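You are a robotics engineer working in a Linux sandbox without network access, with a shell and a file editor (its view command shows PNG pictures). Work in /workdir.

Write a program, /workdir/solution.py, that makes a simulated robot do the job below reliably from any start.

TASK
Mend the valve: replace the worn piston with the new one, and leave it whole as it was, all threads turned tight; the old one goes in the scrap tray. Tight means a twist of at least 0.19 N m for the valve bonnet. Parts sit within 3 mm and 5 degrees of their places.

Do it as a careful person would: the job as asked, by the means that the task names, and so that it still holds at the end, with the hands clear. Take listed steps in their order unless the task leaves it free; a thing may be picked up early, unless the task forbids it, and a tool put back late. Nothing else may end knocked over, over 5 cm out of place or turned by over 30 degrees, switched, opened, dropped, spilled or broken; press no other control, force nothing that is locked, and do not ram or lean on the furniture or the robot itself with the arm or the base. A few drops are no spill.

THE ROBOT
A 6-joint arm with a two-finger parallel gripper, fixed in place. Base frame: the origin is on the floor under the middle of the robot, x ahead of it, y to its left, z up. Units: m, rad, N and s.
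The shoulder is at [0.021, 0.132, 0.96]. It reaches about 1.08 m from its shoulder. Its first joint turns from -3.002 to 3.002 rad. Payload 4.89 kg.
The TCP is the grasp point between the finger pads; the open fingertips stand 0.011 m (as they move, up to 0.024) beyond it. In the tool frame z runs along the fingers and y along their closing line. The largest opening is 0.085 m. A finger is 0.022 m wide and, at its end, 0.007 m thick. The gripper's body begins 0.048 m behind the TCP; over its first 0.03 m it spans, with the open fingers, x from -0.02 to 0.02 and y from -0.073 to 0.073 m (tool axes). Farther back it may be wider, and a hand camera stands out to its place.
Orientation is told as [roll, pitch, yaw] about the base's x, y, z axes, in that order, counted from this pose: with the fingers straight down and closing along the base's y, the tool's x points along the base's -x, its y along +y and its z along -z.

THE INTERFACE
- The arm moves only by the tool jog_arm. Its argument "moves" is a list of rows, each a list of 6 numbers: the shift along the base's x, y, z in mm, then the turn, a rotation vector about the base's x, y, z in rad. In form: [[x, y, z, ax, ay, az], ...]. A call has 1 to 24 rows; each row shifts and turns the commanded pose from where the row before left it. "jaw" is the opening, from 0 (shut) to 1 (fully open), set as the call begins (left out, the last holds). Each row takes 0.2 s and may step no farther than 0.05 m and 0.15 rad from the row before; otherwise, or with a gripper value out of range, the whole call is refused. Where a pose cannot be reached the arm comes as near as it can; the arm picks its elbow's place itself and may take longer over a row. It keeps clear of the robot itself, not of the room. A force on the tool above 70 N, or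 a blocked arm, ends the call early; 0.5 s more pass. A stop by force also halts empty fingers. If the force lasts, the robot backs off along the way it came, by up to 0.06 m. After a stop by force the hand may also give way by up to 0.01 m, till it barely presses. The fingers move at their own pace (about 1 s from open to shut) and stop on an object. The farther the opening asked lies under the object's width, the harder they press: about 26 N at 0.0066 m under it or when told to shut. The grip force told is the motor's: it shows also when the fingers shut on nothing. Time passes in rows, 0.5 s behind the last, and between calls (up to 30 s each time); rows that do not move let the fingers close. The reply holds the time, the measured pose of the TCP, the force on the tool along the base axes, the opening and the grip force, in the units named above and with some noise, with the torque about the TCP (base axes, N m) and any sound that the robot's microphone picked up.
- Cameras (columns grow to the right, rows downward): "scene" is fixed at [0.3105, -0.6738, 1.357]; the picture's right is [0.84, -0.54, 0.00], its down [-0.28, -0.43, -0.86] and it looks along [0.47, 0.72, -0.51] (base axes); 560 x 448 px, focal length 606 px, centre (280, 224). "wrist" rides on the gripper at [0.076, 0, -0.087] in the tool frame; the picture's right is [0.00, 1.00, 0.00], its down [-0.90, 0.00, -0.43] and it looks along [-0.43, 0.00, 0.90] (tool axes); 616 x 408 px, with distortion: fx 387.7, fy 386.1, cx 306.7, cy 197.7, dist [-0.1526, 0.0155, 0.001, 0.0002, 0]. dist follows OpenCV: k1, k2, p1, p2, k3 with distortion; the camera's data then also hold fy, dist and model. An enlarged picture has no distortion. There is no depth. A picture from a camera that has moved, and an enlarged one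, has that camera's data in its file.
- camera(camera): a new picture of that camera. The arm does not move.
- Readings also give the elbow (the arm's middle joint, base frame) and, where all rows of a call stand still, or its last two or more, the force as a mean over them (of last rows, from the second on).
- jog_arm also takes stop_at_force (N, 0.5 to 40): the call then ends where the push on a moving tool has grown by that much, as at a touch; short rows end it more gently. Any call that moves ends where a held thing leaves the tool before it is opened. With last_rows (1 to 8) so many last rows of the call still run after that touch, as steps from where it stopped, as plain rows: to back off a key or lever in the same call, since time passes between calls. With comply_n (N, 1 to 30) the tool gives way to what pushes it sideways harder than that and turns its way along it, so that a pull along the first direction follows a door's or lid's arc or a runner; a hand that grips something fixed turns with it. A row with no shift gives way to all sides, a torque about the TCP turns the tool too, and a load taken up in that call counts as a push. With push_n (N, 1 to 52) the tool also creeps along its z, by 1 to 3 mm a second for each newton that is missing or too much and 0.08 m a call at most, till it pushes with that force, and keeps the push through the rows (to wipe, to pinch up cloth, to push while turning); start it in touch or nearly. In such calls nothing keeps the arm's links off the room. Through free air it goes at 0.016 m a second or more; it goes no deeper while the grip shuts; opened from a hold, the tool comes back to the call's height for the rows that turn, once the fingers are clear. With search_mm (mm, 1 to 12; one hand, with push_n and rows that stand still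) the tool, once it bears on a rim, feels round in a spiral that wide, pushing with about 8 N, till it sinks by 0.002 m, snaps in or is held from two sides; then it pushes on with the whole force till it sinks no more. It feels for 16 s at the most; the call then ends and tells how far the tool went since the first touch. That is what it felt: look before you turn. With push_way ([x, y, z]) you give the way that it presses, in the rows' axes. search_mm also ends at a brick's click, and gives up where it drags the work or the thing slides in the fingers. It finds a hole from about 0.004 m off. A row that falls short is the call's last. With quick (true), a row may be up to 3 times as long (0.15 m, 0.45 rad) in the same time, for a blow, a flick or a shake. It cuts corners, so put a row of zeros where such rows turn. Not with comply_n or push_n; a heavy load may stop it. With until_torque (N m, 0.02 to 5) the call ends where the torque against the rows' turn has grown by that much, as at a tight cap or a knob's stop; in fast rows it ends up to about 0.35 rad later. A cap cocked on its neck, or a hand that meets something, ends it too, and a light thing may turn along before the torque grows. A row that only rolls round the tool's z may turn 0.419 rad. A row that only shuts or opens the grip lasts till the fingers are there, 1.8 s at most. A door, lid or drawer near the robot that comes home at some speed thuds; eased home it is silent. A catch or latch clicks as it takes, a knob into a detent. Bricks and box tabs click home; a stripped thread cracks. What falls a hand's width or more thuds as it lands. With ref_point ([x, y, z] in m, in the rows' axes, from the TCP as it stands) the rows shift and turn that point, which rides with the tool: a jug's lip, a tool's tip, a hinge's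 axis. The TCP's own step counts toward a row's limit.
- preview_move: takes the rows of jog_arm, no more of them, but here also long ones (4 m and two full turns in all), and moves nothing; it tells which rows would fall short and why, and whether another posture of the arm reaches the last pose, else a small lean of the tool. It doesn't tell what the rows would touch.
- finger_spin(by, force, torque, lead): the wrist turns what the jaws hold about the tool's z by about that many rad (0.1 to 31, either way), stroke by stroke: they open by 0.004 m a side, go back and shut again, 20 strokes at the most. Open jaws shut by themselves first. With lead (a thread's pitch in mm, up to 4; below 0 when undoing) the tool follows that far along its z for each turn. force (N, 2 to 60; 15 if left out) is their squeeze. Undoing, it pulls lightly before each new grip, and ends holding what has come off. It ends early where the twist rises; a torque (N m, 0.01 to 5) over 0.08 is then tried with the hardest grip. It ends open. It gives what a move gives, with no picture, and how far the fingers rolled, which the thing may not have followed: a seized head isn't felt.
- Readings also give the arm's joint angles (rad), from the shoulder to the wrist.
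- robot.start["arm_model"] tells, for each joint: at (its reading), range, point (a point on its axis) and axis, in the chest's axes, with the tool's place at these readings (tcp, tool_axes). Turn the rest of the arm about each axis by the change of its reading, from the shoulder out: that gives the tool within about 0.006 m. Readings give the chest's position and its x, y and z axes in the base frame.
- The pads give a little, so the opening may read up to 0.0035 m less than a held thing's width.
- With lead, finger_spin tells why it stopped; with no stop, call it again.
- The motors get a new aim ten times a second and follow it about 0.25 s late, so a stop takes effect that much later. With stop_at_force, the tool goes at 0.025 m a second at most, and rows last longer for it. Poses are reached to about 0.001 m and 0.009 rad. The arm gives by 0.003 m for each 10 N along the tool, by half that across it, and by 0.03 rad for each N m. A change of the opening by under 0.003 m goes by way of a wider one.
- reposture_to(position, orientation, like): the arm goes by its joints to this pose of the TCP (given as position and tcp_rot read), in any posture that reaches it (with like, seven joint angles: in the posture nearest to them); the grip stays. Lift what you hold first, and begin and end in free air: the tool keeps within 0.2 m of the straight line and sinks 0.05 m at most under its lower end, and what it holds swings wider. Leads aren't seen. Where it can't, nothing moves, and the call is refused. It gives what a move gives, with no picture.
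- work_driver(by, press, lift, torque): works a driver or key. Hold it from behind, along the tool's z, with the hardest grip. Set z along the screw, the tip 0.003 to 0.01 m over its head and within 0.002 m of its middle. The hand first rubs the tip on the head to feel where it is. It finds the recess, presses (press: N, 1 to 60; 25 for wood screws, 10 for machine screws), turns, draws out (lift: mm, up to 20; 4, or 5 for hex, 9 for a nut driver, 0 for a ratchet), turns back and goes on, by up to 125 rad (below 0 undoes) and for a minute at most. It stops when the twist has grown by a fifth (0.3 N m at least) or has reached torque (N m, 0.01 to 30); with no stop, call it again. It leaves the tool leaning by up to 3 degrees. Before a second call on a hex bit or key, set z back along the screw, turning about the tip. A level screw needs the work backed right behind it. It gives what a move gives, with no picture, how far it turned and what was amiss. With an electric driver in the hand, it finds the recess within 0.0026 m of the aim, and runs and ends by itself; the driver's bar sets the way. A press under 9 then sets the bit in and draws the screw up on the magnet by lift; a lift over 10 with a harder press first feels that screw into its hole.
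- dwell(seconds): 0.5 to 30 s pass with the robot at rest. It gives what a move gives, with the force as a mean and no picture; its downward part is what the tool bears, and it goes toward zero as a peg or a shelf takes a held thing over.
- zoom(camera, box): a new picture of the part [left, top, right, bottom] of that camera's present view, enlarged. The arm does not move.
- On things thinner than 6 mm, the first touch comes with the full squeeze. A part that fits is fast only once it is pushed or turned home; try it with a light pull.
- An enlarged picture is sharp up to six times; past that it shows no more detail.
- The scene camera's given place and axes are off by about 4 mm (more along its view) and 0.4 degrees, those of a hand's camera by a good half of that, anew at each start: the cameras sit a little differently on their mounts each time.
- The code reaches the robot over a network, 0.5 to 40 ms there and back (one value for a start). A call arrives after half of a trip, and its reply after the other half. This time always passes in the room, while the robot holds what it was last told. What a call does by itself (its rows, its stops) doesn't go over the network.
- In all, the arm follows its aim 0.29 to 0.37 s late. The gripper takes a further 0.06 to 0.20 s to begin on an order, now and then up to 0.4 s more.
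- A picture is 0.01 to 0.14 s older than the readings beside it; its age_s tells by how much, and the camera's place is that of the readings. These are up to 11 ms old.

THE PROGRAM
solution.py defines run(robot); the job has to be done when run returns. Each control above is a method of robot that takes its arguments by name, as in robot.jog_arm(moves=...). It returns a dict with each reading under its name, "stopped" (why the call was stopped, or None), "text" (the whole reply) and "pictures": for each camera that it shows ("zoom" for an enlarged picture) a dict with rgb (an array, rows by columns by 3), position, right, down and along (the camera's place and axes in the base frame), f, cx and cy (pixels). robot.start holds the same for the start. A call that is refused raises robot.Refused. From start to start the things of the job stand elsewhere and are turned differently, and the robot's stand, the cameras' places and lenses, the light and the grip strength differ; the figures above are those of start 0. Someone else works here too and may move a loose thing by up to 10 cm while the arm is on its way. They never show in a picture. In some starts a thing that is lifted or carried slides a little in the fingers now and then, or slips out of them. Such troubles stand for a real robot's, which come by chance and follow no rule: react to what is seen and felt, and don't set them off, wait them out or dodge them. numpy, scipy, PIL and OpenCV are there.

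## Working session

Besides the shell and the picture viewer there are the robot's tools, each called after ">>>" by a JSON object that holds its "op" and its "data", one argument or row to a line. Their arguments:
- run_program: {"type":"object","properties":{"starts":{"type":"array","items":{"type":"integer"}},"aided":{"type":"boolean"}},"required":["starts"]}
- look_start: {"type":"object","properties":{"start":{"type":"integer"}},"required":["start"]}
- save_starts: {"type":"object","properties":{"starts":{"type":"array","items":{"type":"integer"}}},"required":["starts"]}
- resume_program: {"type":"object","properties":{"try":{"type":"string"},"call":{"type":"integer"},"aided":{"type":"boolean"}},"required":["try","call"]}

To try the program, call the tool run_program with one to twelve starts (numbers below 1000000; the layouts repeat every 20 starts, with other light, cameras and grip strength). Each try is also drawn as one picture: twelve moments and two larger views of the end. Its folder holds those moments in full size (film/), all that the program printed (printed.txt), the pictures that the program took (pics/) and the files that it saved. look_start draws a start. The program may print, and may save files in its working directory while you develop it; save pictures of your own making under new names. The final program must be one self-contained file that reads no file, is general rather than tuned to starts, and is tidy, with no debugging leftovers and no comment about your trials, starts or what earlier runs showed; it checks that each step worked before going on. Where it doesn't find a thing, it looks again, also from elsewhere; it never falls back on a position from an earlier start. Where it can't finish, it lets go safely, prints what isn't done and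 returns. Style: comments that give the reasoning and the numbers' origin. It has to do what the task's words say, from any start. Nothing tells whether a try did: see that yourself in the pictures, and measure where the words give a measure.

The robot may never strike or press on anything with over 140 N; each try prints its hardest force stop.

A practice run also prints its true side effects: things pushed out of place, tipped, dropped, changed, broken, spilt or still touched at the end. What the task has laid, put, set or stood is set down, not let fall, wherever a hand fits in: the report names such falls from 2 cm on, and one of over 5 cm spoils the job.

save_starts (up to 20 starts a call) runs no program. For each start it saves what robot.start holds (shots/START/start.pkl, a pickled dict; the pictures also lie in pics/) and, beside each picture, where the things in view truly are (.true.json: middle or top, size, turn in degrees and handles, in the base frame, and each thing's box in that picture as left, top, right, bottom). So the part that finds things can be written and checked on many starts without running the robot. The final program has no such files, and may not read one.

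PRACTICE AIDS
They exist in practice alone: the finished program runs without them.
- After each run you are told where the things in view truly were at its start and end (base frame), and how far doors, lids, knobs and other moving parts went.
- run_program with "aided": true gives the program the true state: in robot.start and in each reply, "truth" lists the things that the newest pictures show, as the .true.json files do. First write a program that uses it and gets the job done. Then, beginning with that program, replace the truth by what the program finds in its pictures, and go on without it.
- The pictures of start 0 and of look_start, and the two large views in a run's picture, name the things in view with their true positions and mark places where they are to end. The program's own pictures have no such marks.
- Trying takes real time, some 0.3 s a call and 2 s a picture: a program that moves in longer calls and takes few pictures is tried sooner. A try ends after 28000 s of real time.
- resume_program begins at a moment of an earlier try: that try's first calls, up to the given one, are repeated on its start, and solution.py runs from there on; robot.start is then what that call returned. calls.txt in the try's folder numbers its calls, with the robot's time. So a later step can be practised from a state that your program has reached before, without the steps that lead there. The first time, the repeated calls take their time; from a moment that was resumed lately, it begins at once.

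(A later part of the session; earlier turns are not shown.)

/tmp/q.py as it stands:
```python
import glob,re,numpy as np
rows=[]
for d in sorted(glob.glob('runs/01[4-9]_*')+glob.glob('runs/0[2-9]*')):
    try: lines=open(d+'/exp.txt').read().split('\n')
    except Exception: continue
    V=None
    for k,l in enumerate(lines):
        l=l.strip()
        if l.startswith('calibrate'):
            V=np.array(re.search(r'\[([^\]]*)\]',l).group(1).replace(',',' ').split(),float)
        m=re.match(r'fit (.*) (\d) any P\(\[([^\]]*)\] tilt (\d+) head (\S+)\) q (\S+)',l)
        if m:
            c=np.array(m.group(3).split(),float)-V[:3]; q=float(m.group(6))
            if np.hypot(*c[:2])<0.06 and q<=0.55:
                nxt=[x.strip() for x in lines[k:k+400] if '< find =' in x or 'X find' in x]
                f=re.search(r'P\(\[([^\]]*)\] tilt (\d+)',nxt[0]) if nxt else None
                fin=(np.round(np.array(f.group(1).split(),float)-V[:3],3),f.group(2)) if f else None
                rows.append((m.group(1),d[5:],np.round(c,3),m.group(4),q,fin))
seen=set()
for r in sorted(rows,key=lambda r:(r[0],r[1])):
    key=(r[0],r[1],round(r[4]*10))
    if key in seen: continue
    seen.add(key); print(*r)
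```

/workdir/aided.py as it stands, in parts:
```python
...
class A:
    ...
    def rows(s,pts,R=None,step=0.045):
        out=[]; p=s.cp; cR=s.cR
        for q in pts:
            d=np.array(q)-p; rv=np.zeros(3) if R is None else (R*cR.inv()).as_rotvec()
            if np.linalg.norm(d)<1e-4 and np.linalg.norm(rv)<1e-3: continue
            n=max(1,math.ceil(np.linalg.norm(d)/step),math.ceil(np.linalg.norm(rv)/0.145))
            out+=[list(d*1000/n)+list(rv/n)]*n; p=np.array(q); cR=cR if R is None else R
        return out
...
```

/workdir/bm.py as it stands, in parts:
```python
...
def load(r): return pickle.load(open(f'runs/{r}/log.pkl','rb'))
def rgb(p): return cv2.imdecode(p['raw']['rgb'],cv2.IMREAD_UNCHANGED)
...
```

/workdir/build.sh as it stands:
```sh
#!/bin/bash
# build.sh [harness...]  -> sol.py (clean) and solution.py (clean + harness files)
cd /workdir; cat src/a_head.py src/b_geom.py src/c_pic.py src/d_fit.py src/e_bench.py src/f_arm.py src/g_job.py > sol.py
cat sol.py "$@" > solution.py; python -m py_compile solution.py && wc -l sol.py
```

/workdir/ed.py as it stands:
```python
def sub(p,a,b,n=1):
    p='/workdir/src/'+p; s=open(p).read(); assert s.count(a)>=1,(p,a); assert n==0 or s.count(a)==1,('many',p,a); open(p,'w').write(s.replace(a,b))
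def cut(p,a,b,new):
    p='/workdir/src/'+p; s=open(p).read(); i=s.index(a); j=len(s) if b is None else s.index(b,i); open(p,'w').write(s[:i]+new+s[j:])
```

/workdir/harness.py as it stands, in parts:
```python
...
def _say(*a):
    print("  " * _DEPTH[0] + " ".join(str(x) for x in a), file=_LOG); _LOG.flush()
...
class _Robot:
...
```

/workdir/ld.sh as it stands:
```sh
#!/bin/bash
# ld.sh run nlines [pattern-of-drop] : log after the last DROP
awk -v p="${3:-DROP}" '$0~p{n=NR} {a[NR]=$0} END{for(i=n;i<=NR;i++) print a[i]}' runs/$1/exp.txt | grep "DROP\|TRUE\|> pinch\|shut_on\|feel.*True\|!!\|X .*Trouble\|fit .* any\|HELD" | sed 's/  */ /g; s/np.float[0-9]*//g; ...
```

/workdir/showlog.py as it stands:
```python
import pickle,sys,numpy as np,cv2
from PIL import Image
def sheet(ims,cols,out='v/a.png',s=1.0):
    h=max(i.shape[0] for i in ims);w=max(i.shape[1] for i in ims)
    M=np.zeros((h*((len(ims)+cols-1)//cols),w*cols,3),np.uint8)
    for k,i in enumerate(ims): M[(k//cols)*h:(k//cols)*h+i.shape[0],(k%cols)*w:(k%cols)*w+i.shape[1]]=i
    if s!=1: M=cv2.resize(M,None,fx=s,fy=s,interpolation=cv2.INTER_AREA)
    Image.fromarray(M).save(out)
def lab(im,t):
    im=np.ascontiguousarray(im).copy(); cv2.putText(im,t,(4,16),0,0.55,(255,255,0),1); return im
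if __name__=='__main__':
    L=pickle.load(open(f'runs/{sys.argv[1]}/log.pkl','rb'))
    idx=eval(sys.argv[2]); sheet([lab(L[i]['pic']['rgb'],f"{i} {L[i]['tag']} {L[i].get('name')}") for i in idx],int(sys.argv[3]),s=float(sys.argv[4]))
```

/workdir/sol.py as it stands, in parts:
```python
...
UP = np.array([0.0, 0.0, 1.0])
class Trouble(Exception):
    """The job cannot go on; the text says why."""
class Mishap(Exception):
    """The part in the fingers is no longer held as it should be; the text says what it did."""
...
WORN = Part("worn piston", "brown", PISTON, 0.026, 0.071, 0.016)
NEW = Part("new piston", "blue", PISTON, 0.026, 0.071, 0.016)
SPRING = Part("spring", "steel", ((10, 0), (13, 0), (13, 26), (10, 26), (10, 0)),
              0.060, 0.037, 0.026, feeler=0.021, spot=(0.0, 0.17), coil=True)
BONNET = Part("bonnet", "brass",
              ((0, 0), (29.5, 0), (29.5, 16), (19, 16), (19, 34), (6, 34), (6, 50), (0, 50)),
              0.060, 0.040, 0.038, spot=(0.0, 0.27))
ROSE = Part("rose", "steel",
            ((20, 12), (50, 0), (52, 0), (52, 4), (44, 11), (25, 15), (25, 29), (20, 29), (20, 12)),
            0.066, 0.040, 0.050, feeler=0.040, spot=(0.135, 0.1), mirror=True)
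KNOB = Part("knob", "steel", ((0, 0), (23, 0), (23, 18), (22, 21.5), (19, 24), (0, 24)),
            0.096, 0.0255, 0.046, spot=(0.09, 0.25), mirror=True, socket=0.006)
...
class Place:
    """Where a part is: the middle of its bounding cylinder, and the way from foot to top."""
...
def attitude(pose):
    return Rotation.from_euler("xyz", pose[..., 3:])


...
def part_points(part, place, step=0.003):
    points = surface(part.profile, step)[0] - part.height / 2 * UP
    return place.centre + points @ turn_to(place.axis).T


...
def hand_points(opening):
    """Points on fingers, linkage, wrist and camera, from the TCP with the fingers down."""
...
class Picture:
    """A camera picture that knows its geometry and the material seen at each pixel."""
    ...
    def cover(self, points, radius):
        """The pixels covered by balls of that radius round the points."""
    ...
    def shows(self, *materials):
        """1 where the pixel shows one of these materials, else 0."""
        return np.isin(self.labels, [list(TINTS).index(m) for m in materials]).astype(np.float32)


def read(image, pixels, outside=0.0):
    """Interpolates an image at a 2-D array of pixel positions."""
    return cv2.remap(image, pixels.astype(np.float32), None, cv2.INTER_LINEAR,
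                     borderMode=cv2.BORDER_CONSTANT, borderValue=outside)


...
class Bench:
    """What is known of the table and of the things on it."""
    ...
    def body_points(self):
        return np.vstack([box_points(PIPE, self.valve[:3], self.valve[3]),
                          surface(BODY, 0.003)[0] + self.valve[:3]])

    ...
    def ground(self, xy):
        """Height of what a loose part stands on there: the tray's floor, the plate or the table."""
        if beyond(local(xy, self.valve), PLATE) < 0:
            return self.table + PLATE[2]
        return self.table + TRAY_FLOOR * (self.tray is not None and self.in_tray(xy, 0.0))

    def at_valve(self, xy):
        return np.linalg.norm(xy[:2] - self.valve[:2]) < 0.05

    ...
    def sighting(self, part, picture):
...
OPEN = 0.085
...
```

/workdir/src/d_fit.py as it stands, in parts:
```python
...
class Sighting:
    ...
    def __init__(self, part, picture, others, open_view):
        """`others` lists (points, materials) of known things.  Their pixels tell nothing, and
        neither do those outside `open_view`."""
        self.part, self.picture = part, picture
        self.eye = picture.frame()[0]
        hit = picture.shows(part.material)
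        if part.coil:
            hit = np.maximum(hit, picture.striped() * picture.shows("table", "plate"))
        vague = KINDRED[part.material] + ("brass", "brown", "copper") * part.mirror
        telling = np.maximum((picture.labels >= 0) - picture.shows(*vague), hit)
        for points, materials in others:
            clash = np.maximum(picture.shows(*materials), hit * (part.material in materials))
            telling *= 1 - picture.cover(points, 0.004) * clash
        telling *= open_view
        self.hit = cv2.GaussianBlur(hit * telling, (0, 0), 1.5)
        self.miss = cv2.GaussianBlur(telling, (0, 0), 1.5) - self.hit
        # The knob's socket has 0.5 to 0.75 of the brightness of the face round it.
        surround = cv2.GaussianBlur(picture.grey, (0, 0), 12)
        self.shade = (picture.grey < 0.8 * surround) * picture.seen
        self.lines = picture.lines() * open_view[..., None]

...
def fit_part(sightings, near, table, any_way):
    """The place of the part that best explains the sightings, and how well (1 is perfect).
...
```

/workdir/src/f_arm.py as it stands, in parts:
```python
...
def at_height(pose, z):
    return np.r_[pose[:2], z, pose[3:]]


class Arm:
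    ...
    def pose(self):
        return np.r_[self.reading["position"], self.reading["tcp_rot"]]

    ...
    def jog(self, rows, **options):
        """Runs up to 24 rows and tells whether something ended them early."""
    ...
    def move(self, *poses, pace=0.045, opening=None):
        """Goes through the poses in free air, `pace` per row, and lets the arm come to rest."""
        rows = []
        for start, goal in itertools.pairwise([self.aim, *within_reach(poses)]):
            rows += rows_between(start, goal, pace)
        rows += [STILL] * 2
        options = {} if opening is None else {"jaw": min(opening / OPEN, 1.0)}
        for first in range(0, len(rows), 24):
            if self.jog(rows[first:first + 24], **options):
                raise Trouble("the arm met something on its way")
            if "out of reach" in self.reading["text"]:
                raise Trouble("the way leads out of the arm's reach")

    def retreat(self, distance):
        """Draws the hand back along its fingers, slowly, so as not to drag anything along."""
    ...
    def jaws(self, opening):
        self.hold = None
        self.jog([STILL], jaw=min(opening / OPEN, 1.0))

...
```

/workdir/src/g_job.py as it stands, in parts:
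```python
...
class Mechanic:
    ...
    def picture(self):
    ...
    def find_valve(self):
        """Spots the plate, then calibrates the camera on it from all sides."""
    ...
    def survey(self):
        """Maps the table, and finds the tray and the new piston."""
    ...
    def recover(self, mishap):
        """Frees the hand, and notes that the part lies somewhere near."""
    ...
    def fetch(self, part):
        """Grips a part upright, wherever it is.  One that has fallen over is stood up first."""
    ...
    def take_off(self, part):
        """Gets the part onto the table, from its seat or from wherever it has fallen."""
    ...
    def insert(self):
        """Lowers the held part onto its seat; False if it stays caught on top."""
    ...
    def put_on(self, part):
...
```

```bash
cd /workdir && sed -i "s/        if m:/        if m and V is not None:/" /tmp/q.py && python /tmp/q.py | cut -c1-140
```

```text
bonnet 015_start12 [-0.001  0.001  0.067] 9 0.0 (array([-0.115,  0.041,  0.019]), '121')
bonnet 015_start4 [0.   0.   0.09] 2 0.18 (array([-0.133,  0.162,  0.024]), '0')
bonnet 019_start113 [-0.    -0.003  0.069] 12 0.0 (array([-0.141,  0.001,  0.02 ]), '119')
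bonnet 019_start117 [ 0.001 -0.     0.09 ] 3 0.16 None
bonnet 019_start117 [-0.002  0.001  0.067] 9 0.0 None
bonnet 019_start119 [-0.001  0.001  0.066] 5 0.0 (array([-0.096,  0.065,  0.028]), '5')
bonnet 019_start120 [-0.001  0.     0.065] 7 0.0 (array([-0.245,  0.015,  0.025]), '0')
bonnet 019_start122 [-0.002  0.001  0.069] 11 0.0 None
bonnet 019_start123 [-0.001  0.01   0.092] 20 0.09 None
bonnet 024_start1 [-0.004 -0.027  0.021] 117 0.0 (array([0.   , 0.   , 0.085]), '0')
bonnet 024_start19 [ 0.013 -0.003  0.038] 31 0.0 (array([0.   , 0.   , 0.085]), '0')
bonnet 025_start11 [0.005 0.012 0.04 ] 26 0.0 (array([0.136, 0.046, 0.019]), '127')
bonnet 025_start15 [0.005 0.049 0.029] 97 0.0 (array([0.131, 0.01 , 0.019]), '126')
bonnet 025_start7 [ 0.014 -0.005  0.085] 23 0.34 (array([0.   , 0.   , 0.085]), '0')
bonnet 025_start7 [ 0.014 -0.004  0.035] 32 0.0 (array([ 0.099, -0.004,  0.024]), '164')
bonnet 026_start0 [0.006 0.049 0.035] 30 0.0 (array([0.131, 0.005, 0.02 ]), '120')
bonnet 026_start11 [0.005 0.012 0.039] 27 0.0 (array([ 0.082, -0.056,  0.019]), '119')
bonnet 026_start19 [0.007 0.028 0.028] 91 0.0 (array([0.142, 0.012, 0.019]), '128')
bonnet 038_start301 [ 0.   -0.    0.09] 2 0.27 (array([0.   , 0.   , 0.085]), '0')
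bonnet 038_start301 [-0.005  0.049  0.021] 118 0.0 (array([ 0.173, -0.014,  0.025]), '0')
knob 015_start8 [-0.015 -0.     0.071] 31 0.0 (array([-0.212,  0.003,  0.011]), '1')
knob 019_start112 [-0.015  0.003  0.069] 37 0.0 None
knob 019_start114 [-0.016  0.004  0.069] 39 0.0 None
knob 019_start115 [-0.016 -0.002  0.068] 39 0.0 (array([-0.071,  0.189,  0.022]), '99')
knob 019_start116 [0.    0.001 0.108] 4 0.43 (array([-0.107, -0.016,  0.012]), '0')
knob 019_start121 [-0.016  0.002  0.07 ] 36 0.0 None
knob 019_start121 [-0.028  0.005  0.061] 154 0.2 None
knob 019_start122 [-0.016 -0.004  0.07 ] 37 0.0 (array([-0.149,  0.022,  0.023]), '81')
knob 019_start122 [-0.029  0.011  0.059] 135 0.16 (array([-0.149,  0.022,  0.023]), '81')
knob 024_start9 [0.053 0.004 0.113] 101 0.35 (array([0.   , 0.   , 0.108]), '0')
knob 024_start9 [0.051 0.006 0.115] 91 0.48 (array([0.   , 0.   , 0.108]), '0')
knob 024_start9 [0.054 0.004 0.113] 103 0.33 (array([0.   , 0.   , 0.108]), '0')
knob 025_start1 [0.003 0.004 0.116] 30 0.5 (array([0.   , 0.   , 0.108]), '0')
knob 025_start1 [0.001 0.    0.108] 71 0.43 (array([0.   , 0.   , 0.108]), '0')
knob 025_start12 [ 0.01  -0.     0.116] 32 0.49 (array([0.011, 0.001, 0.118]), '119')
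knob 025_start15 [ 0.    -0.     0.107] 4 0.37 (array([0.   , 0.   , 0.108]), '0')
knob 025_start15 [-0.001  0.     0.106] 7 0.24 (array([0.   , 0.   , 0.108]), '0')
knob 025_start17 [-0.001  0.     0.109] 4 0.32 (array([0.   , 0.   , 0.108]), '0')
knob 025_start17 [-0.     0.     0.109] 1 0.12 (array([0.   , 0.   , 0.108]), '0')
knob 025_start9 [0.058 0.004 0.055] 102 0.15 (array([0.084, 0.011, 0.011]), '180')
knob 026_start11 [0.002 0.005 0.116] 31 0.36 (array([0.   , 0.   , 0.108]), '0')
knob 026_start11 [0.002 0.005 0.116] 28 0.33 (array([0.   , 0.   , 0.108]), '0')
knob 027_start208 [-0.001  0.001  0.109] 4 0.41 (array([0.   , 0.   , 0.108]), '0')
knob 038_start300 [-0.001  0.     0.109] 3 0.3 (array([0.   , 0.   , 0.108]), '0')
knob 038_start301 [ 0.01  -0.002  0.029] 3 0.0 (array([ 0.088, -0.074,  0.011]), '178')
knob 038_start302 [ 0.    -0.001  0.109] 1 0.26 (array([0.001, 0.001, 0.109]), '98')
new piston 015_start10 [ 0.006 -0.001  0.044] 165 0.0 None
new piston 015_start5 [0.006 0.001 0.044] 164 0.0 (array([-0.18 ,  0.015,  0.02 ]), '90')
new piston 032_start0 [-0.003  0.     0.042] 173 0.0 None
new piston 038_start301 [0.007 0.003 0.046] 158 0.0 (array([ 0.116, -0.113,  0.02 ]), '90')
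new piston 038_start305 [0.006 0.004 0.045] 161 0.0 (array([0.1  , 0.046, 0.02 ]), '90')
rose 019_start120 [-0.013  0.007  0.051] 88 0.06 (array([-0.112,  0.001,  0.013]), '1')
rose 024_start6 [ 0.016 -0.001  0.053] 156 0.53 (array([ 0.016, -0.001,  0.053]), '156')
rose 025_start16 [-0.026  0.006  0.054] 68 0.06 (array([-0.18 , -0.039,  0.027]), '16')
rose 025_start17 [0.014 0.    0.04 ] 28 0.02 (array([-0.115,  0.001,  0.014]), '0')
rose 031_start1 [-0.    -0.001  0.024] 149 0.02 (array([0.  , 0.  , 0.08]), '0')
rose 031_start6 [-0.025 -0.003  0.052] 69 0.04 (array([-0.156, -0.018,  0.014]), '180')
rose 032_start10 [0.001 0.001 0.024] 148 0.01 (array([-0.148,  0.017,  0.014]), '179')
rose 032_start19 [-0.001 -0.001  0.022] 153 0.01 (array([-0.181,  0.059,  0.014]), '179')
rose 032_start2 [0.002 0.001 0.024] 146 0.02 (array([0.   , 0.   , 0.081]), '0')
rose 032_start3 [ 0.003 -0.001  0.024] 148 0.01 (array([-0.161,  0.003,  0.014]), '180')
rose 032_start4 [ 0.004 -0.002  0.024] 148 0.01 (array([-0.172,  0.019,  0.014]), '180')
rose 032_start7 [ 0.003 -0.001  0.025] 149 0.01 (array([-0.187, -0.08 ,  0.014]), '179')
rose 032_start7 [-0.013  0.009  0.052] 82 0.06 (array([-0.143, -0.072,  0.014]), '180')
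rose 033_start11 [-0.018  0.007  0.055] 79 0.07 (array([-0.148,  0.021,  0.014]), '180')
rose 033_start13 [ 0.004 -0.001  0.024] 150 0.01 (array([-0.146, -0.004,  0.014]), '180')
rose 035_start13 [0.002 0.002 0.024] 148 0.01 (array([-0.153, -0.042,  0.014]), '180')
rose 036_start1 [-0.024 -0.006  0.053] 68 0.04 (array([-0.152, -0.   ,  0.014]), '180')
rose 036_start11 [-0.002  0.001  0.023] 153 0.01 (array([-0.181,  0.006,  0.014]), '179')
rose 036_start13 [0.001 0.001 0.022] 156 0.01 (array([0.   , 0.   , 0.081]), '0')
rose 036_start5 [-0.015  0.008  0.053] 81 0.07 (array([0.   , 0.   , 0.081]), '0')
rose 036_start5 [ 0.002 -0.001  0.024] 147 0.02 (array([0.   , 0.   , 0.081]), '0')
rose 036_start8 [-0.    -0.001  0.022] 151 0.01 (array([-0.144, -0.216,  0.014]), '0')
spring 015_start1 [-0.016  0.002  0.052] 44 0.01 None
spring 015_start13 [ 0.015 -0.04   0.017] 4 0.03 None
spring 015_start6 [-0.014  0.002  0.056] 42 0.0 None
spring 019_start119 [-0.014  0.003  0.057] 39 0.01 (array([-0.076,  0.011,  0.013]), '7')
spring 024_start3 [0.021 0.04  0.094] 60 0.14 (array([0.072, 0.065, 0.012]), '90')
spring 024_start5 [ 0.    -0.003  0.07 ] 6 0.55 (array([ 0.   , -0.003,  0.07 ]), '6')
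spring 025_start17 [-0.017 -0.001  0.015] 4 0.04 (array([0.137, 0.128, 0.012]), '89')
spring 025_start8 [ 0.014 -0.008  0.028] 25 0.01 (array([0.   , 0.   , 0.073]), '0')
spring 025_start8 [ 0.032 -0.011  0.019] 73 0.09 (array([0.   , 0.   , 0.073]), '0')
spring 026_start0 [-0.    -0.002  0.071] 8 0.53 (array([-0.   , -0.002,  0.071]), '8')
spring 038_start303 [ 0.015 -0.04   0.022] 26 0.02 (array([0.102, 0.04 , 0.013]), '87')
spring 038_start304 [-0.006  0.01   0.058] 39 0.0 (array([ 0.21 , -0.123,  0.012]), '90')
spring 038_start307 [ 0.037 -0.009  0.015] 69 0.15 (array([ 0.08 , -0.05 ,  0.012]), '88')
worn piston 024_start2 [-0.01   0.001  0.087] 43 0.08 (array([0.   , 0.   , 0.057]), '0')
worn piston 025_start1 [0.008 0.002 0.047] 156 0.0 (array([0.   , 0.   , 0.057]), '0')
worn piston 025_start11 [0.008 0.004 0.048] 154 0.0 (array([0.   , 0.   , 0.057]), '0')
worn piston 038_start303 [0.008 0.002 0.047] 155 0.0 (array([0.   , 0.   , 0.057]), '0')
worn piston 038_start303 [-0.011 -0.     0.088] 53 0.2 (array([0.   , 0.   , 0.057]), '0')
worn piston 038_start303 [-0.011 -0.     0.088] 52 0.26 (array([0.   , 0.   , 0.057]), '0')
```

```bash
cd /workdir && cat rose_i.py; grep -n "024_start2" -r /dev/null; ./ld.sh 024_start2 20 "DROP worn" 170; sed -n 495,512p runs/038_start303/exp.txt | cut -c1-190; cat runs/038_start303/calls.txt | tail -12 | cut -c1-250
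```

```text
def run(robot):
    m = Mechanic(_Robot(robot))
    try:
        m.find_valve(); m.survey(); m.take_off(KNOB)
        for k in range(3):
            if _INJ["n"] >= NMAX: break
            m.take_off(ROSE)
            if _INJ["n"] >= NMAX: break
            m.put_on(ROSE)
        print("ok")
    except Exception: _say(_tb.format_exc()); print(_tb.format_exc()[-70:])
    _pickle.dump(dict(pics=_PICS, bench={k: v for k, v in vars(m.bench).items() if k != "places"}), open("log.pkl", "wb"))
_su = Mechanic.stand_up; _N = [0]
def _su2(self, grip):
    _N[0] += 1
    if _N[0] > 7: raise Trouble("enough")
    _su(self, grip)
Mechanic.stand_up = _su2
SEED=1; NMAX=3; PER_PART=3; HIGH=0.1; P_DROP={"other":0.0,"rose":0.7}
 DROP worn piston row 0 of 17 V+ [ 0.03 -0.017 0.156]
 fit worn piston 4 any P([ 0.7798 -0.0996 0.8279] tilt 43 head 180) q 0.08
 fit worn piston 4 any P([ 0.7793 -0.1008 0.829 ] tilt 43 head -179) q 0.12
 fit worn piston 4 any P([ 0.7795 -0.1005 0.8284] tilt 42 head -178) q 0.11
 fit worn piston 4 any P([ 0.7793 -0.1004 0.8288] tilt 42 head -176) q 0.11
 > pinch worn piston P([ 0.7903 -0.1003 0.7977] tilt 0 head 0) G([ 0.79 -0.1 0.838 0. 0. 0. ] w0.016 end None s0.003)
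 < feel 0.8377 8 = True  p[ 0.7907 -0.1001 0.8485 0. -0.001 0.002 ] o0.0417 F[0.1, -0.3, -0.6] Tz0.02
 fit worn piston 4 any P([ 0.8552 -0.1325 0.8636] tilt 54 head -19) q 0.03
 fit worn piston 4 any P([ 0.899 -0.1464 0.7607] tilt 90 head 90) q 0.69
 TRUE worn piston err mm [-0. -0.4 -0.3] tilt 90 yaw 180.0
 > pinch worn piston P([ 0.899 -0.1464 0.7607] tilt 90 head 90) G([ 0.899 -0.146 0.772 0. 0. -0.002] w0.062 end 0.0 s0.02)
 < shut_on 0.0621 0.0200 = True  p[ 0.8996 -0.1469 0.7718 0.004 -0.005 -0.002 ] o0.0622 F[0.0, 0.0, 2.1] Tz0.01
 HELD worn piston [-0.4 -1.2 -0.8] tilt 91
 < feel 0.7525 3 = True  p[ 0.646 0.1012 0.7717 -0.005 -0.003 1.568 ] o0.0622 F[-0.2, 0.4, 0.6] Tz-0.06
 fit worn piston 4 any P([0.6455 0.0962 0.7607] tilt 90 head 180) q 0.71
 TRUE worn piston err mm [-0.5 -0.8 -0.3] tilt 90 yaw -90.0
 > pinch worn piston P([0.6455 0.0962 0.7607] tilt 90 head 180) G([ 0.641 0.096 0.774 0. -0.524 -0.001] w0.042 end 1.04 s0.003)
 < shut_on 0.0420 0.0030 = True  p[ 0.6406 0.0967 0.774 -0.002 -0.52 -0.001 ] o0.0412 F[0.5, -0.4, -0.3] Tz0.03
 HELD worn piston [-0.3 2.3 3.7] tilt 1
 < feel 0.7561 3 = True  p[ 0.6671 0.1125 0.7766 -0.002 1.042 1.572 ] o0.0412 F[-0.3, -0.9, 0.1] Tz0.0

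      > examine worn piston [ 0.7403 -0.0501]
        pic 192 [ 0.7396 -0.0508  0.9148  0.      0.007  -0.007 ]
        fit worn piston 1 up P([ 0.7332 -0.0516  0.778 ] tilt 0 head 0) q 0.00
        pic 193 [ 0.6939 -0.0997  0.8994  0.007  -0.447   0.791 ]
        pic 194 [ 0.6728 -0.0521  0.9004  0.007  -0.447  -0.005 ]
        pic 195 [ 0.6913 -0.0039  0.8997  0.009  -0.449  -0.801 ]
        fit worn piston 4 any P([ 0.7414 -0.0484  0.7751] tilt 29 head 6) q 0.00
      < examine = (P([ 0.7414 -0.0484  0.7751] tilt 29 head 6),0.0000) | t1409.4 p[ 0.6913 -0.0039  0.8997  0.009  -0.449  -0.801 ] o0.0851 F[0.0, 0.1, 0.6] Tz-0.01
    < find = P([ 0.7403 -0.0501  0.7976] tilt 0 head 0) | t1409.4 p[ 0.6913 -0.0039  0.8997  0.009  -0.449  -0.801 ] o0.0851 F[0.0, 0.1, 0.6] Tz-0.01
    > pinch worn piston P([ 0.7403 -0.0501  0.7976] tilt 0 head 0) G([ 0.74  -0.05   0.838  0.     0.    -0.8  ] w0.016 end None c0.0)
      < feel 0.8376 8 = True | t1433.1 p[ 0.7413 -0.049   0.8604  0.      0.002  -0.796 ] o0.0369 F[2.1, 2.6, 2.7] Tz-0.01
      !! ['stopped in row 2: the held thing left the tool; the commanded pose is now the measured one'] | t1433.8 p[ 0.74   -0.0492  0.8598  0.      0.002  -0.798 ] o0.04 F[1.2, 0.3, 1.0] Tz
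    X pinch Trouble('the arm met something on its way') | t1433.8 p[ 0.74   -0.0492  0.8598  0.      0.002  -0.798 ] o0.04 F[1.2, 0.3, 1.0] Tz-0.04
  X fetch Trouble('the arm met something on its way') | t1433.8 p[ 0.74   -0.0492  0.8598  0.      0.002  -0.798 ] o0.04 F[1.2, 0.3, 1.0] Tz-0.04
X scrap Trouble('the arm met something on its way') | t1433.8 p[ 0.74   -0.0492  0.8598  0.      0.002  -0.798 ] o0.04 F[1.2, 0.3, 1.0] Tz-0.04
> withdraw 
580 1406.3 s jog_arm
581 1406.3 s camera
582 1409.4 s jog_arm
583 1409.4 s camera
584 1429.1 s jog_arm
585 1429.9 s jog_arm
586 1430.8 s jog_arm
587 1431.6 s jog_arm
588 1433.1 s jog_arm
589 1433.8 s jog_arm
590 1434.9 s jog_arm
591 1438.7 s jog_arm
```

```bash
cd /workdir && cat bm.py; cat > /tmp/l.py <<'EOF'
import sys; sys.path.insert(0,'/workdir')
import bm,cv2,numpy as np,sol
L=bm.load(sys.argv[1]); 
print([k for k in dir(bm) if not k.startswith('_')])
EOF
python /tmp/l.py 038_start303
```

```text
import pickle,sys,numpy as np,cv2
from showlog import sheet,lab
def load(r): return pickle.load(open(f'runs/{r}/log.pkl','rb'))
def rgb(p): return cv2.imdecode(p['raw']['rgb'],cv2.IMREAD_UNCHANGED)
def bmap(b):
    b=dict(b); b['viewed']=b['views']>0.5; b['bare']=b['bare']/np.maximum(b['views'],1)>0.5
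    im=np.zeros(b['bare'].shape+(3,),np.uint8); im[b['viewed']]=(70,70,70); im[b['top']]=(0,110,0); im[b['bare']&b['top']]=(120,200,120); im[b['bare']&~b['top']]=(200,200,0)
    im[...,2]=np.maximum(im[...,2],b['leaflet']/0.27*255); return cv2.resize(im,None,fx=1.9,fy=1.9,interpolation=cv2.INTER_NEAREST)
if __name__=='__main__':
    L=load(sys.argv[1]); ims=[lab(rgb(L['pics'][i]),str(i)) for i in eval(sys.argv[2])]
    sheet(ims+[bmap(L['bench'])],int(sys.argv[3]),s=float(sys.argv[4]))
['bmap', 'cv2', 'lab', 'load', 'np', 'pickle', 'rgb', 'sheet', 'sys']
```

```bash
cd /workdir && cat > lm.py <<'EOF'
"""lm.py run part pic... : picture, labels and the sighting's hit/miss map"""
import sys; sys.path.insert(0,'/workdir')
import bm,cv2,numpy as np,sol
from sol import *
PARTS={p.name:p for p in (WORN,NEW,SPRING,BONNET,ROSE,KNOB)}
def setup(L,i):
    p=L['pics'][i]; raw=dict(p['raw']); raw['rgb']=bm.rgb(p)
    b=Bench(L['bench']['valve']); vars(b).update(L['bench']); b.places={PARTS[k]:Place(*v) for k,v in p['places'].items()}
    pts=hand_points(round(min(p['opening'],OPEN),3)); f=p['pose'][:3]+attitude(p['pose']).apply(pts[pts[:,2]<0.045])
    return b,Picture(raw,p['mount'],p['tint'],f)
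COL=np.array([(200,190,150),(200,200,200),(60,70,90),(255,220,0),(130,80,30),(255,120,40),(255,0,0),(0,80,255),(0,0,0)],np.uint8)
if __name__=='__main__':
    L=bm.load(sys.argv[1]); part=PARTS[sys.argv[2]]; cols=[]
    for i in map(int,sys.argv[3:]):
        b,pic=setup(L,i); s=b.sighting(part,pic)
        hm=(np.dstack([s.miss,s.hit,0*s.hit]).clip(0,1)*255).astype(np.uint8)
        cols.append(np.vstack([cv2.resize(im[20:300,170:450],(300,300),interpolation=cv2.INTER_NEAREST) for im in (pic.raw['rgb'],COL[pic.labels],hm)]))
    cv2.imwrite('/workdir/v/m.png',np.hstack(cols)[:,:,::-1])
EOF
python lm.py 038_start303 "worn piston" 40 42 91 92 192 194
```

```text
(no output)
```

View /workdir/v/m.png

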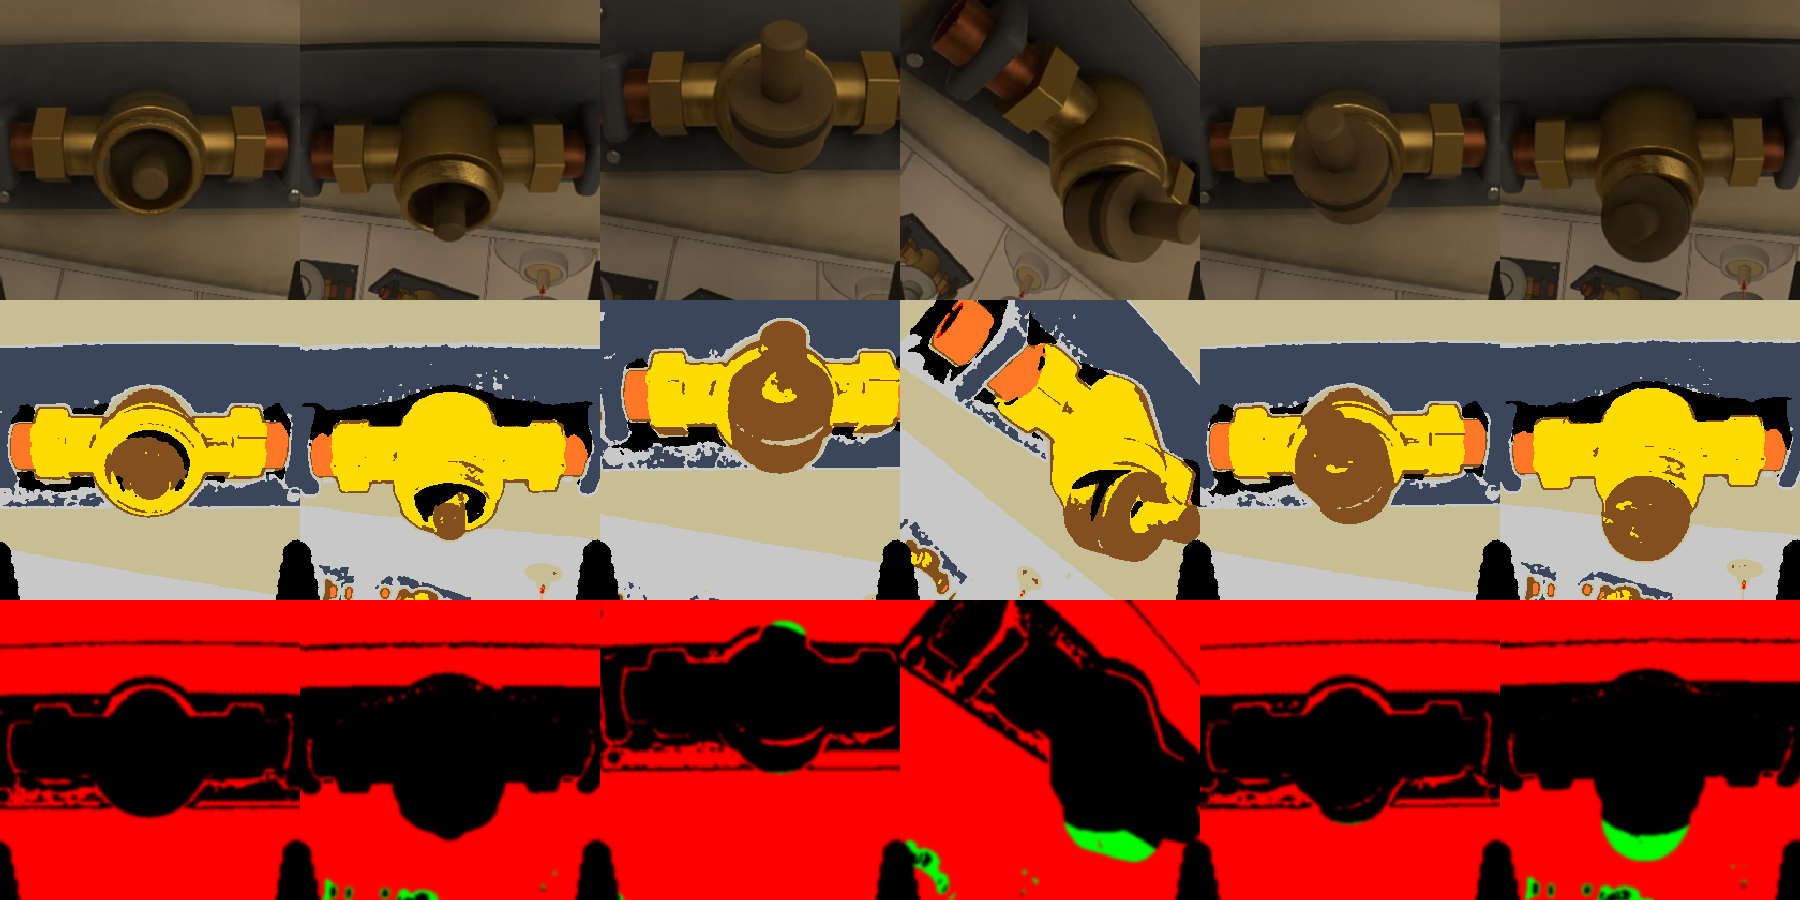

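```bash
cd /workdir && cat > /tmp/th.py <<'EOF'
import sys,glob; sys.path.insert(0,'/workdir')
from lm import *
from multiprocessing import Pool
def one(r):
    try: L=bm.load(r)
    except Exception: return []
    out=[]
    if not L['bench'] : return []
    for i,p in enumerate(L['pics']):
        if not p['places'] or i<11 or i%2: continue
        V=L['bench']['valve']
        w=p['places'].get('worn piston')
        covered='bonnet' in p['places'] and np.linalg.norm(p['places']['bonnet'][0][:2]-V[:2])<0.002 and abs(p['places']['bonnet'][0][2]-V[2]-0.085)<0.002
        gone='new piston' in p['places'] and np.linalg.norm(p['places']['new piston'][0][:2]-V[:2])<0.002
        if not (covered or gone): continue
        b,pic=setup(L,i)
        pts=[b.body_points()]+[part_points(q,v,0.004) for q,v in b.places.items() if q is not WORN]
        cov=pic.cover(np.vstack(pts),0.004)
        d=ndimage.distance_transform_edt(pic.shows('brown'))*cov
        dist=np.linalg.norm(pic.told_origin-V[:3]-0.05*UP)
        k=np.unravel_index(d.argmax(),d.shape)
        out.append((r,i,float(d.max()),float(dist),k))
    return out
runs=[d[5:] for d in sorted(glob.glob('runs/02[5-7]_*')+glob.glob('runs/038*'))]
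with Pool(6) as P: R=sum(P.map(one,runs),[])
print(len(R),len(runs))
near=[x for x in R if x[3]<0.3]; print(len(near))
for S in (near,[x for x in R if x[3]>=0.3]):
    print(np.percentile([x[2] for x in S],[50,90,99,100]))
    for x in sorted(S,key=lambda x:-x[2])[:10]: print(x)
EOF
nproc; time python /tmp/th.py
```

```text
2
686 36
218
[ 4.12310563  7.07106781 12.77979898 14.76482306]
('038_start306', 74, 14.7648230602334, 0.2102037498878767, (np.int64(0), np.int64(268)))
('025_start16', 14, 13.45362404707371, 0.20778146222049773, (np.int64(31), np.int64(309)))
('025_start1', 176, 13.0, 0.25287499699960614, (np.int64(111), np.int64(504)))
('025_start9', 56, 11.704699910719626, 0.20219158320276553, (np.int64(156), np.int64(453)))
('025_start16', 16, 11.313708498984761, 0.2851571743942747, (np.int64(281), np.int64(383)))
('025_start16', 18, 10.44030650891055, 0.21870424540594283, (np.int64(96), np.int64(38)))
('038_start301', 22, 10.0, 0.2101275338897118, (np.int64(65), np.int64(71)))
('025_start11', 16, 9.219544457292887, 0.20635447859984596, (np.int64(63), np.int64(321)))
('025_start9', 66, 9.219544457292887, 0.19960911187997873, (np.int64(156), np.int64(432)))
('025_start1', 16, 8.94427190999916, 0.20479469217018093, (np.int64(75), np.int64(338)))
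[ 2.82842712  4.47213595  6.01976877 10.        ]
('025_start8', 20, 10.0, 0.3124297590426357, (np.int64(404), np.int64(351)))
('025_start17', 114, 9.0, 0.33297254690804695, (np.int64(171), np.int64(12)))
('025_start1', 22, 8.94427190999916, 0.3091762516529037, (np.int64(213), np.int64(179)))
('026_start0', 30, 6.708203932499369, 0.3862897550445365, (np.int64(239), np.int64(0)))
('038_start300', 22, 6.4031242374328485, 0.32536678572795824, (np.int64(235), np.int64(161)))
('026_start11', 46, 5.830951894845301, 0.33049394003812543, (np.int64(226), np.int64(165)))
('038_start307', 24, 5.830951894845301, 0.3243552477112367, (np.int64(297), np.int64(373)))
('025_start1', 46, 5.656854249492381, 0.3125232369582183, (np.int64(214), np.int64(188)))
('025_start13', 70, 5.656854249492381, 0.5193196567205032, (np.int64(190), np.int64(112)))
('027_start202', 34, 5.656854249492381, 0.5202070931744772, (np.int64(195), np.int64(122)))
real	1m23.130s
user	2m27.387s
sys	0m10.749s
```

```bash
cd /workdir && python - <<'EOF'
from ed import *
sub('d_fit.py','''            telling *= 1 - picture.cover(points, 0.004) * clash
        telling *= open_view
''','''            telling *= 1 - picture.cover(points, 0.004) * clash
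        if part.material == "brown":    # on other things it is a fringe, under 30 pixels wide
            core = cv2.GaussianBlur(hit, (0, 0), 10) > 0.85
            telling = np.maximum(telling, hit * ndimage.binary_dilation(core, iterations=30))
        telling *= open_view
''')
EOF
./build.sh >/dev/null; cat > /tmp/wf.py <<'EOF'
import sys,glob,re; sys.path.insert(0,'/workdir')
from lm import *
from multiprocessing import Pool
def one(r):
    try: L=bm.load(r); lines=open(f'runs/{r}/exp.txt').read().split('\n')
    except Exception: return []
    out=[]; last=None; seen=set()
    for l in lines:
        l=l.strip()
        if l.startswith('pic '): last=int(l.split()[1])
        m=re.match(r'fit worn piston 4 any P\(\[([^\]]*)\] tilt (\d+) head (\S+)\) q (\S+)',l)
        if not m: continue
        V=L['bench']['valve']; c=np.array(m.group(1).split(),float)
        if np.hypot(*(c-V[:3])[:2])>0.11: continue
        key=tuple(np.round(c/0.004)) + (round(int(m.group(2))/20),)
        if key in seen: continue
        seen.add(key)
        S=[]
        for i in range(last-3,last+1):
            b,pic=setup(L,i); S.append(b.sighting(WORN,pic))
        xy=L['pics'][last-3]['pose'][:2]+[0.002,0]
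        blobs=[x for x in S[0].blobs(b.table+0.02) if math.dist(x,xy)<0.035]
        xy=blobs[0] if blobs else (xy if b.at_valve(xy) else c[:2])
        p0,q0=fit_part(S[:1],xy,b.ground(xy),False)
        p,q=fit_part(S,xy,b.table,True); t=L['pics'][last]['truth'].get('worn piston')
        out.append(f"{r} {last} old {np.round(c-V[:3],3)} {m.group(2)} q{m.group(4)} | up q{q0:.2f} | new {np.round(p.centre-V[:3],3)} {math.degrees(math.acos(p.axis[2])):.0f} h{math.degrees(math.atan2(p.axis[1],p.axis[0])):.0f} q{q:.2f}"+(f" | true {np.round(t['centre']-V[:3],3)} {t['tilt']}" if t else ""))
    return out
runs=[d[5:] for d in sorted(glob.glob('runs/02[4-7]_*')+glob.glob('runs/03[89]*')+glob.glob('runs/04*'))]
if len(sys.argv)>1: runs=[r for r in runs if r>=sys.argv[1]]
with Pool(2) as P:
    for o in P.map(one,runs,1):
        for x in o: print(x)
EOF
time python /tmp/wf.py
```

```text
024_start2 78 old [-0.01   0.001  0.087] 43 q0.08 | up q0.44 | new [-0.011 -0.     0.087] 43 h-177 q0.65 | true [-0.011  0.     0.089] 44
024_start2 112 old [ 0.065 -0.032  0.123] 54 q0.03 | up q0.00 | new [0.002 0.001 0.044] 172 h4 q0.00 | true [ 0.109 -0.046  0.02 ] 90
025_start1 93 old [0.008 0.002 0.047] 156 q0.00 | up q0.81 | new [0.008 0.002 0.047] 156 h18 q0.28 | true [-0.001  0.     0.057] 0
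025_start1 120 old [0.005 0.004 0.044] 166 q0.00 | up q0.80 | new [0.009 0.002 0.047] 154 h24 q0.29 | true [-0.001  0.     0.057] 0
025_start1 142 old [0.006 0.001 0.046] 164 q0.00 | up q0.80 | new [ 0.009 -0.001  0.046] 158 h-2 q0.28 | true [-0.001  0.     0.057] 0
025_start11 101 old [0.008 0.004 0.048] 154 q0.00 | up q0.84 | new [0.012 0.001 0.049] 144 h4 q0.29 | true [-0.001  0.     0.056] 0
025_start11 121 old [0.007 0.    0.046] 161 q0.00 | up q0.84 | new [0.008 0.004 0.048] 154 h30 q0.29 | true [-0.001  0.     0.056] 0
038_start302 93 old [ 0.075 -0.08   0.033] 14 q0.83 | up q0.77 | new [ 0.075 -0.08   0.033] 14 h4 q0.83
038_start303 43 old [0.008 0.002 0.047] 155 q0.00 | up q0.80 | new [0.009 0.003 0.047] 153 h25 q0.17
038_start303 66 old [ 0.01  -0.004  0.045] 157 q0.00 | up q0.80 | new [0.01  0.003 0.045] 158 h14 q0.18
038_start303 94 old [-0.011 -0.     0.088] 53 q0.20 | up q0.40 | new [-0.011 -0.     0.088] 54 h-178 q0.75
038_start303 147 old [-0.012 -0.004  0.081] 99 q0.27 | up q0.38 | new [-0.012 -0.005  0.081] 98 h-156 q0.54
038_start303 172 old [0.001 0.001 0.035] 32 q0.00 | up q0.47 | new [-0.011 -0.003  0.088] 49 h-165 q0.77
038_start303 195 old [0.001 0.002 0.034] 29 q0.00 | up q0.47 | new [-0.011 -0.003  0.088] 50 h-166 q0.74
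038_start305 52 old [ 0.045 -0.072  0.027] 92 q0.62 | up q0.53 | new [ 0.045 -0.072  0.027] 92 h82 q0.65
038_start307 97 old [0.1   0.045 0.02 ] 91 q0.64 | up q0.57 | new [0.1   0.045 0.02 ] 91 h-42 q0.64
real	2m49.103s
user	4m34.147s
sys	0m2.170s
```

```bash
cd /workdir && python - <<'EOF'
from ed import *
sub('f_arm.py','''            if self.jog(rows[first:first + 24], **options):
                raise Trouble("the arm met something on its way")
''','''            if self.jog(rows[first:first + 24], **options):
                # A part that was only wedged between open fingers stops the call as it drops out.
                if "left the" in self.reading["stopped"] and len(poses) == 1:
                    return self.move(*poses, pace=pace, opening=opening)
                raise Trouble("the arm met something on its way")
''')
EOF
cat > worn_i.py <<'EOF'
def run(robot):
    m = Mechanic(_Robot(robot)); rng = np.random.default_rng(int(np.asarray(robot.start["pictures"]["scene"]["rgb"]).sum()))
    try:
        m.find_valve(); m.survey()
        for part in (KNOB, ROSE, BONNET, SPRING): m.take_off(part)
        for k in range(3):
            try:
                m.fetch(WORN); a = m.arm
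                a.move(at_height(a.aim, m.bench.table + 0.157))
                h = rng.uniform(-1.2, 1.2) + (k == 1) * math.pi; r = rng.uniform(0.003, 0.012)
                a.move(a.aim + [r * math.cos(h), r * math.sin(h), 0, 0, 0, 0])
                a.jaws(0.03); _say("DROP worn", np.round(a.pose[:3] - m.bench.valve[:3], 3))
                raise Mishap("slipped")
            except Mishap as e: m.recover(e)
            m.take_off(WORN)
            if k < 2: m.put_on(WORN)
        print("ok")
    except Exception: _say(_tb.format_exc()); print(_tb.format_exc()[-70:])
    _pickle.dump(dict(pics=_PICS, bench={k: v for k, v in vars(m.bench).items() if k != "places"}), open("log.pkl", "wb"))
EOF
./build.sh harness.py worn_i.py
```

```text
1568 sol.py
```

>>> {"op": "run_program", "data": {
  "starts": [303,2,6,11,14,17],
  "aided": true
}}

```text
start 303: the program ran to its end; ended at 1283 s after 558 calls; force stops 0; side effects: none; picture: runs/039_start303/film.png
truly, at the start (base frame, m): new piston middle [0.55, -0.158, 0.771], turned 104.0 degrees; chrome rose middle [0.74, -0.05, 0.821], turned -90.0 degrees; push knob middle [0.74, -0.05, 0.848], turned -90.0 degrees; scrap top [0.703, -0.313, 0.744], turned -55.0 degrees; scrap tray middle [0.703, -0.313, 0.757], turned -55.0 degrees
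truly, at the end (base frame, m): new piston middle [0.55, -0.158, 0.771], turned 104.0 degrees; valve spring middle [0.741, 0.121, 0.753], turned -91.0 degrees; chrome rose middle [0.605, 0.05, 0.754], turned -94.0 degrees; valve bonnet middle [0.742, 0.22, 0.765], turned 73.0 degrees; push knob middle [0.65, 0.201, 0.752], turned -89.0 degrees; worn piston middle [0.68, 0.112, 0.771], turned 5.0 degrees; scrap top [0.703, -0.313, 0.744], turned -55.0 degrees; valve leaflet middle [0.956, -0.033, 0.873], turned -102.0 degrees
the bonnet slipped
standing the bonnet up
the bonnet slipped
the worn piston slipped
standing the worn piston up
the worn piston slipped
standing the worn piston up
the worn piston slipped
standing the worn piston up
the worn piston slipped
standing the worn piston up
ok

start 2: the program ran to its end; ended at 788 s after 353 calls; force stops 0; side effects: none; picture: runs/039_start2/film.png
truly, at the start (base frame, m): new piston middle [0.619, -0.257, 0.771], turned -77.0 degrees; chrome rose middle [0.79, -0.1, 0.821], turned -90.0 degrees; push knob middle [0.79, -0.1, 0.848], turned -90.0 degrees; scrap top [0.799, -0.346, 0.744], turned -92.0 degrees
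truly, at the end (base frame, m): new piston middle [0.619, -0.257, 0.771], turned -77.0 degrees; valve spring middle [0.79, 0.071, 0.753], turned -90.0 degrees; chrome rose middle [0.656, 0.002, 0.754], turned -89.0 degrees; valve bonnet middle [0.79, 0.171, 0.765], turned -138.0 degrees; push knob middle [0.706, 0.152, 0.752], turned -94.0 degrees; worn piston middle [0.73, 0.059, 0.771], turned 164.0 degrees; valve leaflet middle [1.02, -0.148, 0.873], turned -89.0 degrees
the worn piston slipped
standing the worn piston up
the worn piston slipped
standing the worn piston up
the worn piston slipped
standing the worn piston up
ok

start 6: the program ran to its end; ended at 786 s after 351 calls; force stops 0; side effects: none; picture: runs/039_start6/film.png
truly, at the start (base frame, m): new piston middle [0.781, -0.023, 0.771], turned -118.0 degrees; chrome rose middle [0.89, 0.05, 0.821], turned -90.0 degrees; push knob middle [0.89, 0.05, 0.848], turned -90.0 degrees; scrap top [0.853, -0.173, 0.744], turned -96.0 degrees
truly, at the end (base frame, m): new piston middle [0.781, -0.023, 0.771], turned -118.0 degrees; valve spring middle [0.89, 0.22, 0.753], turned -90.0 degrees; chrome rose middle [0.756, 0.15, 0.754], turned -90.0 degrees; valve bonnet middle [0.891, 0.32, 0.765], turned -137.0 degrees; push knob middle [0.801, 0.3, 0.752], turned -90.0 degrees; worn piston middle [0.825, 0.217, 0.771], turned -43.0 degrees; scrap top [0.853, -0.173, 0.744], turned -96.0 degrees; valve leaflet middle [1.14, 0.152, 0.873], turned -84.0 degrees; scrap tray middle [0.853, -0.173, 0.757], turned -96.0 degrees
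the worn piston slipped
standing the worn piston up
the worn piston slipped
standing the worn piston up
the worn piston slipped
standing the worn piston up
ok

start 11: the program ran to its end; ended at 902 s after 394 calls; force stops 0; side effects: none; picture: runs/039_start11/film.png
truly, at the start (base frame, m): new piston middle [0.698, -0.111, 0.771], turned 175.0 degrees; chrome rose middle [0.79, 0.05, 0.821], turned -90.0 degrees; push knob middle [0.79, 0.05, 0.848], turned -90.0 degrees; scrap top [0.87, -0.251, 0.744], turned 40.0 degrees
truly, at the end (base frame, m): new piston middle [0.698, -0.111, 0.771], turned 175.0 degrees; valve spring middle [0.791, 0.22, 0.753], turned -91.0 degrees; chrome rose middle [0.655, 0.151, 0.754], turned -90.0 degrees; valve bonnet middle [0.792, 0.321, 0.765], turned -138.0 degrees; push knob middle [0.7, 0.301, 0.752], turned -90.0 degrees; worn piston middle [0.728, 0.206, 0.771], turned 166.0 degrees; scrap top [0.87, -0.251, 0.744], turned 40.0 degrees; valve leaflet middle [1.019, 0.165, 0.873], turned -74.0 degrees
the worn piston slipped
standing the worn piston up
the worn piston slipped
the worn piston slipped
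standing the worn piston up
ok

start 14: the program ran to its end; ended at 823 s after 382 calls; force stops 0; side effects: none; picture: runs/039_start14/film.png
truly, at the start (base frame, m): new piston middle [0.562, -0.167, 0.771], turned -105.0 degrees; chrome rose middle [0.74, 0.05, 0.821], turned -90.0 degrees; push knob middle [0.74, 0.05, 0.848], turned -90.0 degrees; scrap top [0.89, -0.204, 0.744], turned -76.0 degrees
truly, at the end (base frame, m): new piston middle [0.562, -0.167, 0.771], turned -105.0 degrees; valve spring middle [0.739, 0.221, 0.753], turned -90.0 degrees; chrome rose middle [0.603, 0.15, 0.754], turned -90.0 degrees; valve bonnet middle [0.738, 0.32, 0.765], turned -138.0 degrees; push knob middle [0.649, 0.3, 0.752], turned -89.0 degrees; worn piston middle [0.674, 0.209, 0.771], turned -162.0 degrees; valve leaflet middle [0.97, 0.184, 0.873], turned -88.0 degrees
the worn piston slipped
standing the worn piston up
the worn piston slipped
standing the worn piston up
the worn piston slipped
standing the worn piston up
ok

start 17: the program ran to its end; ended at 815 s after 378 calls; force stops 0; side effects: none; picture: runs/039_start17/film.png
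truly, at the start (base frame, m): new piston middle [0.889, 0.105, 0.771], turned -87.0 degrees; chrome rose middle [0.79, 0.05, 0.821], turned -90.0 degrees; push knob middle [0.79, 0.05, 0.848], turned -90.0 degrees; scrap top [0.752, -0.238, 0.744], turned -73.0 degrees
truly, at the end (base frame, m): new piston middle [0.889, 0.105, 0.771], turned -87.0 degrees; valve spring middle [0.792, 0.221, 0.753], turned -90.0 degrees; chrome rose middle [0.655, 0.15, 0.754], turned -90.0 degrees; valve bonnet middle [0.792, 0.321, 0.765], turned -127.0 degrees; push knob middle [0.707, 0.3, 0.752], turned -93.0 degrees; worn piston middle [0.724, 0.21, 0.771], turned 107.0 degrees; scrap top [0.752, -0.238, 0.744], turned -73.0 degrees; valve leaflet middle [1.039, 0.066, 0.873], turned -86.0 degrees
the worn piston slipped
standing the worn piston up
the worn piston slipped
standing the worn piston up
the worn piston slipped
standing the worn piston up
ok
```

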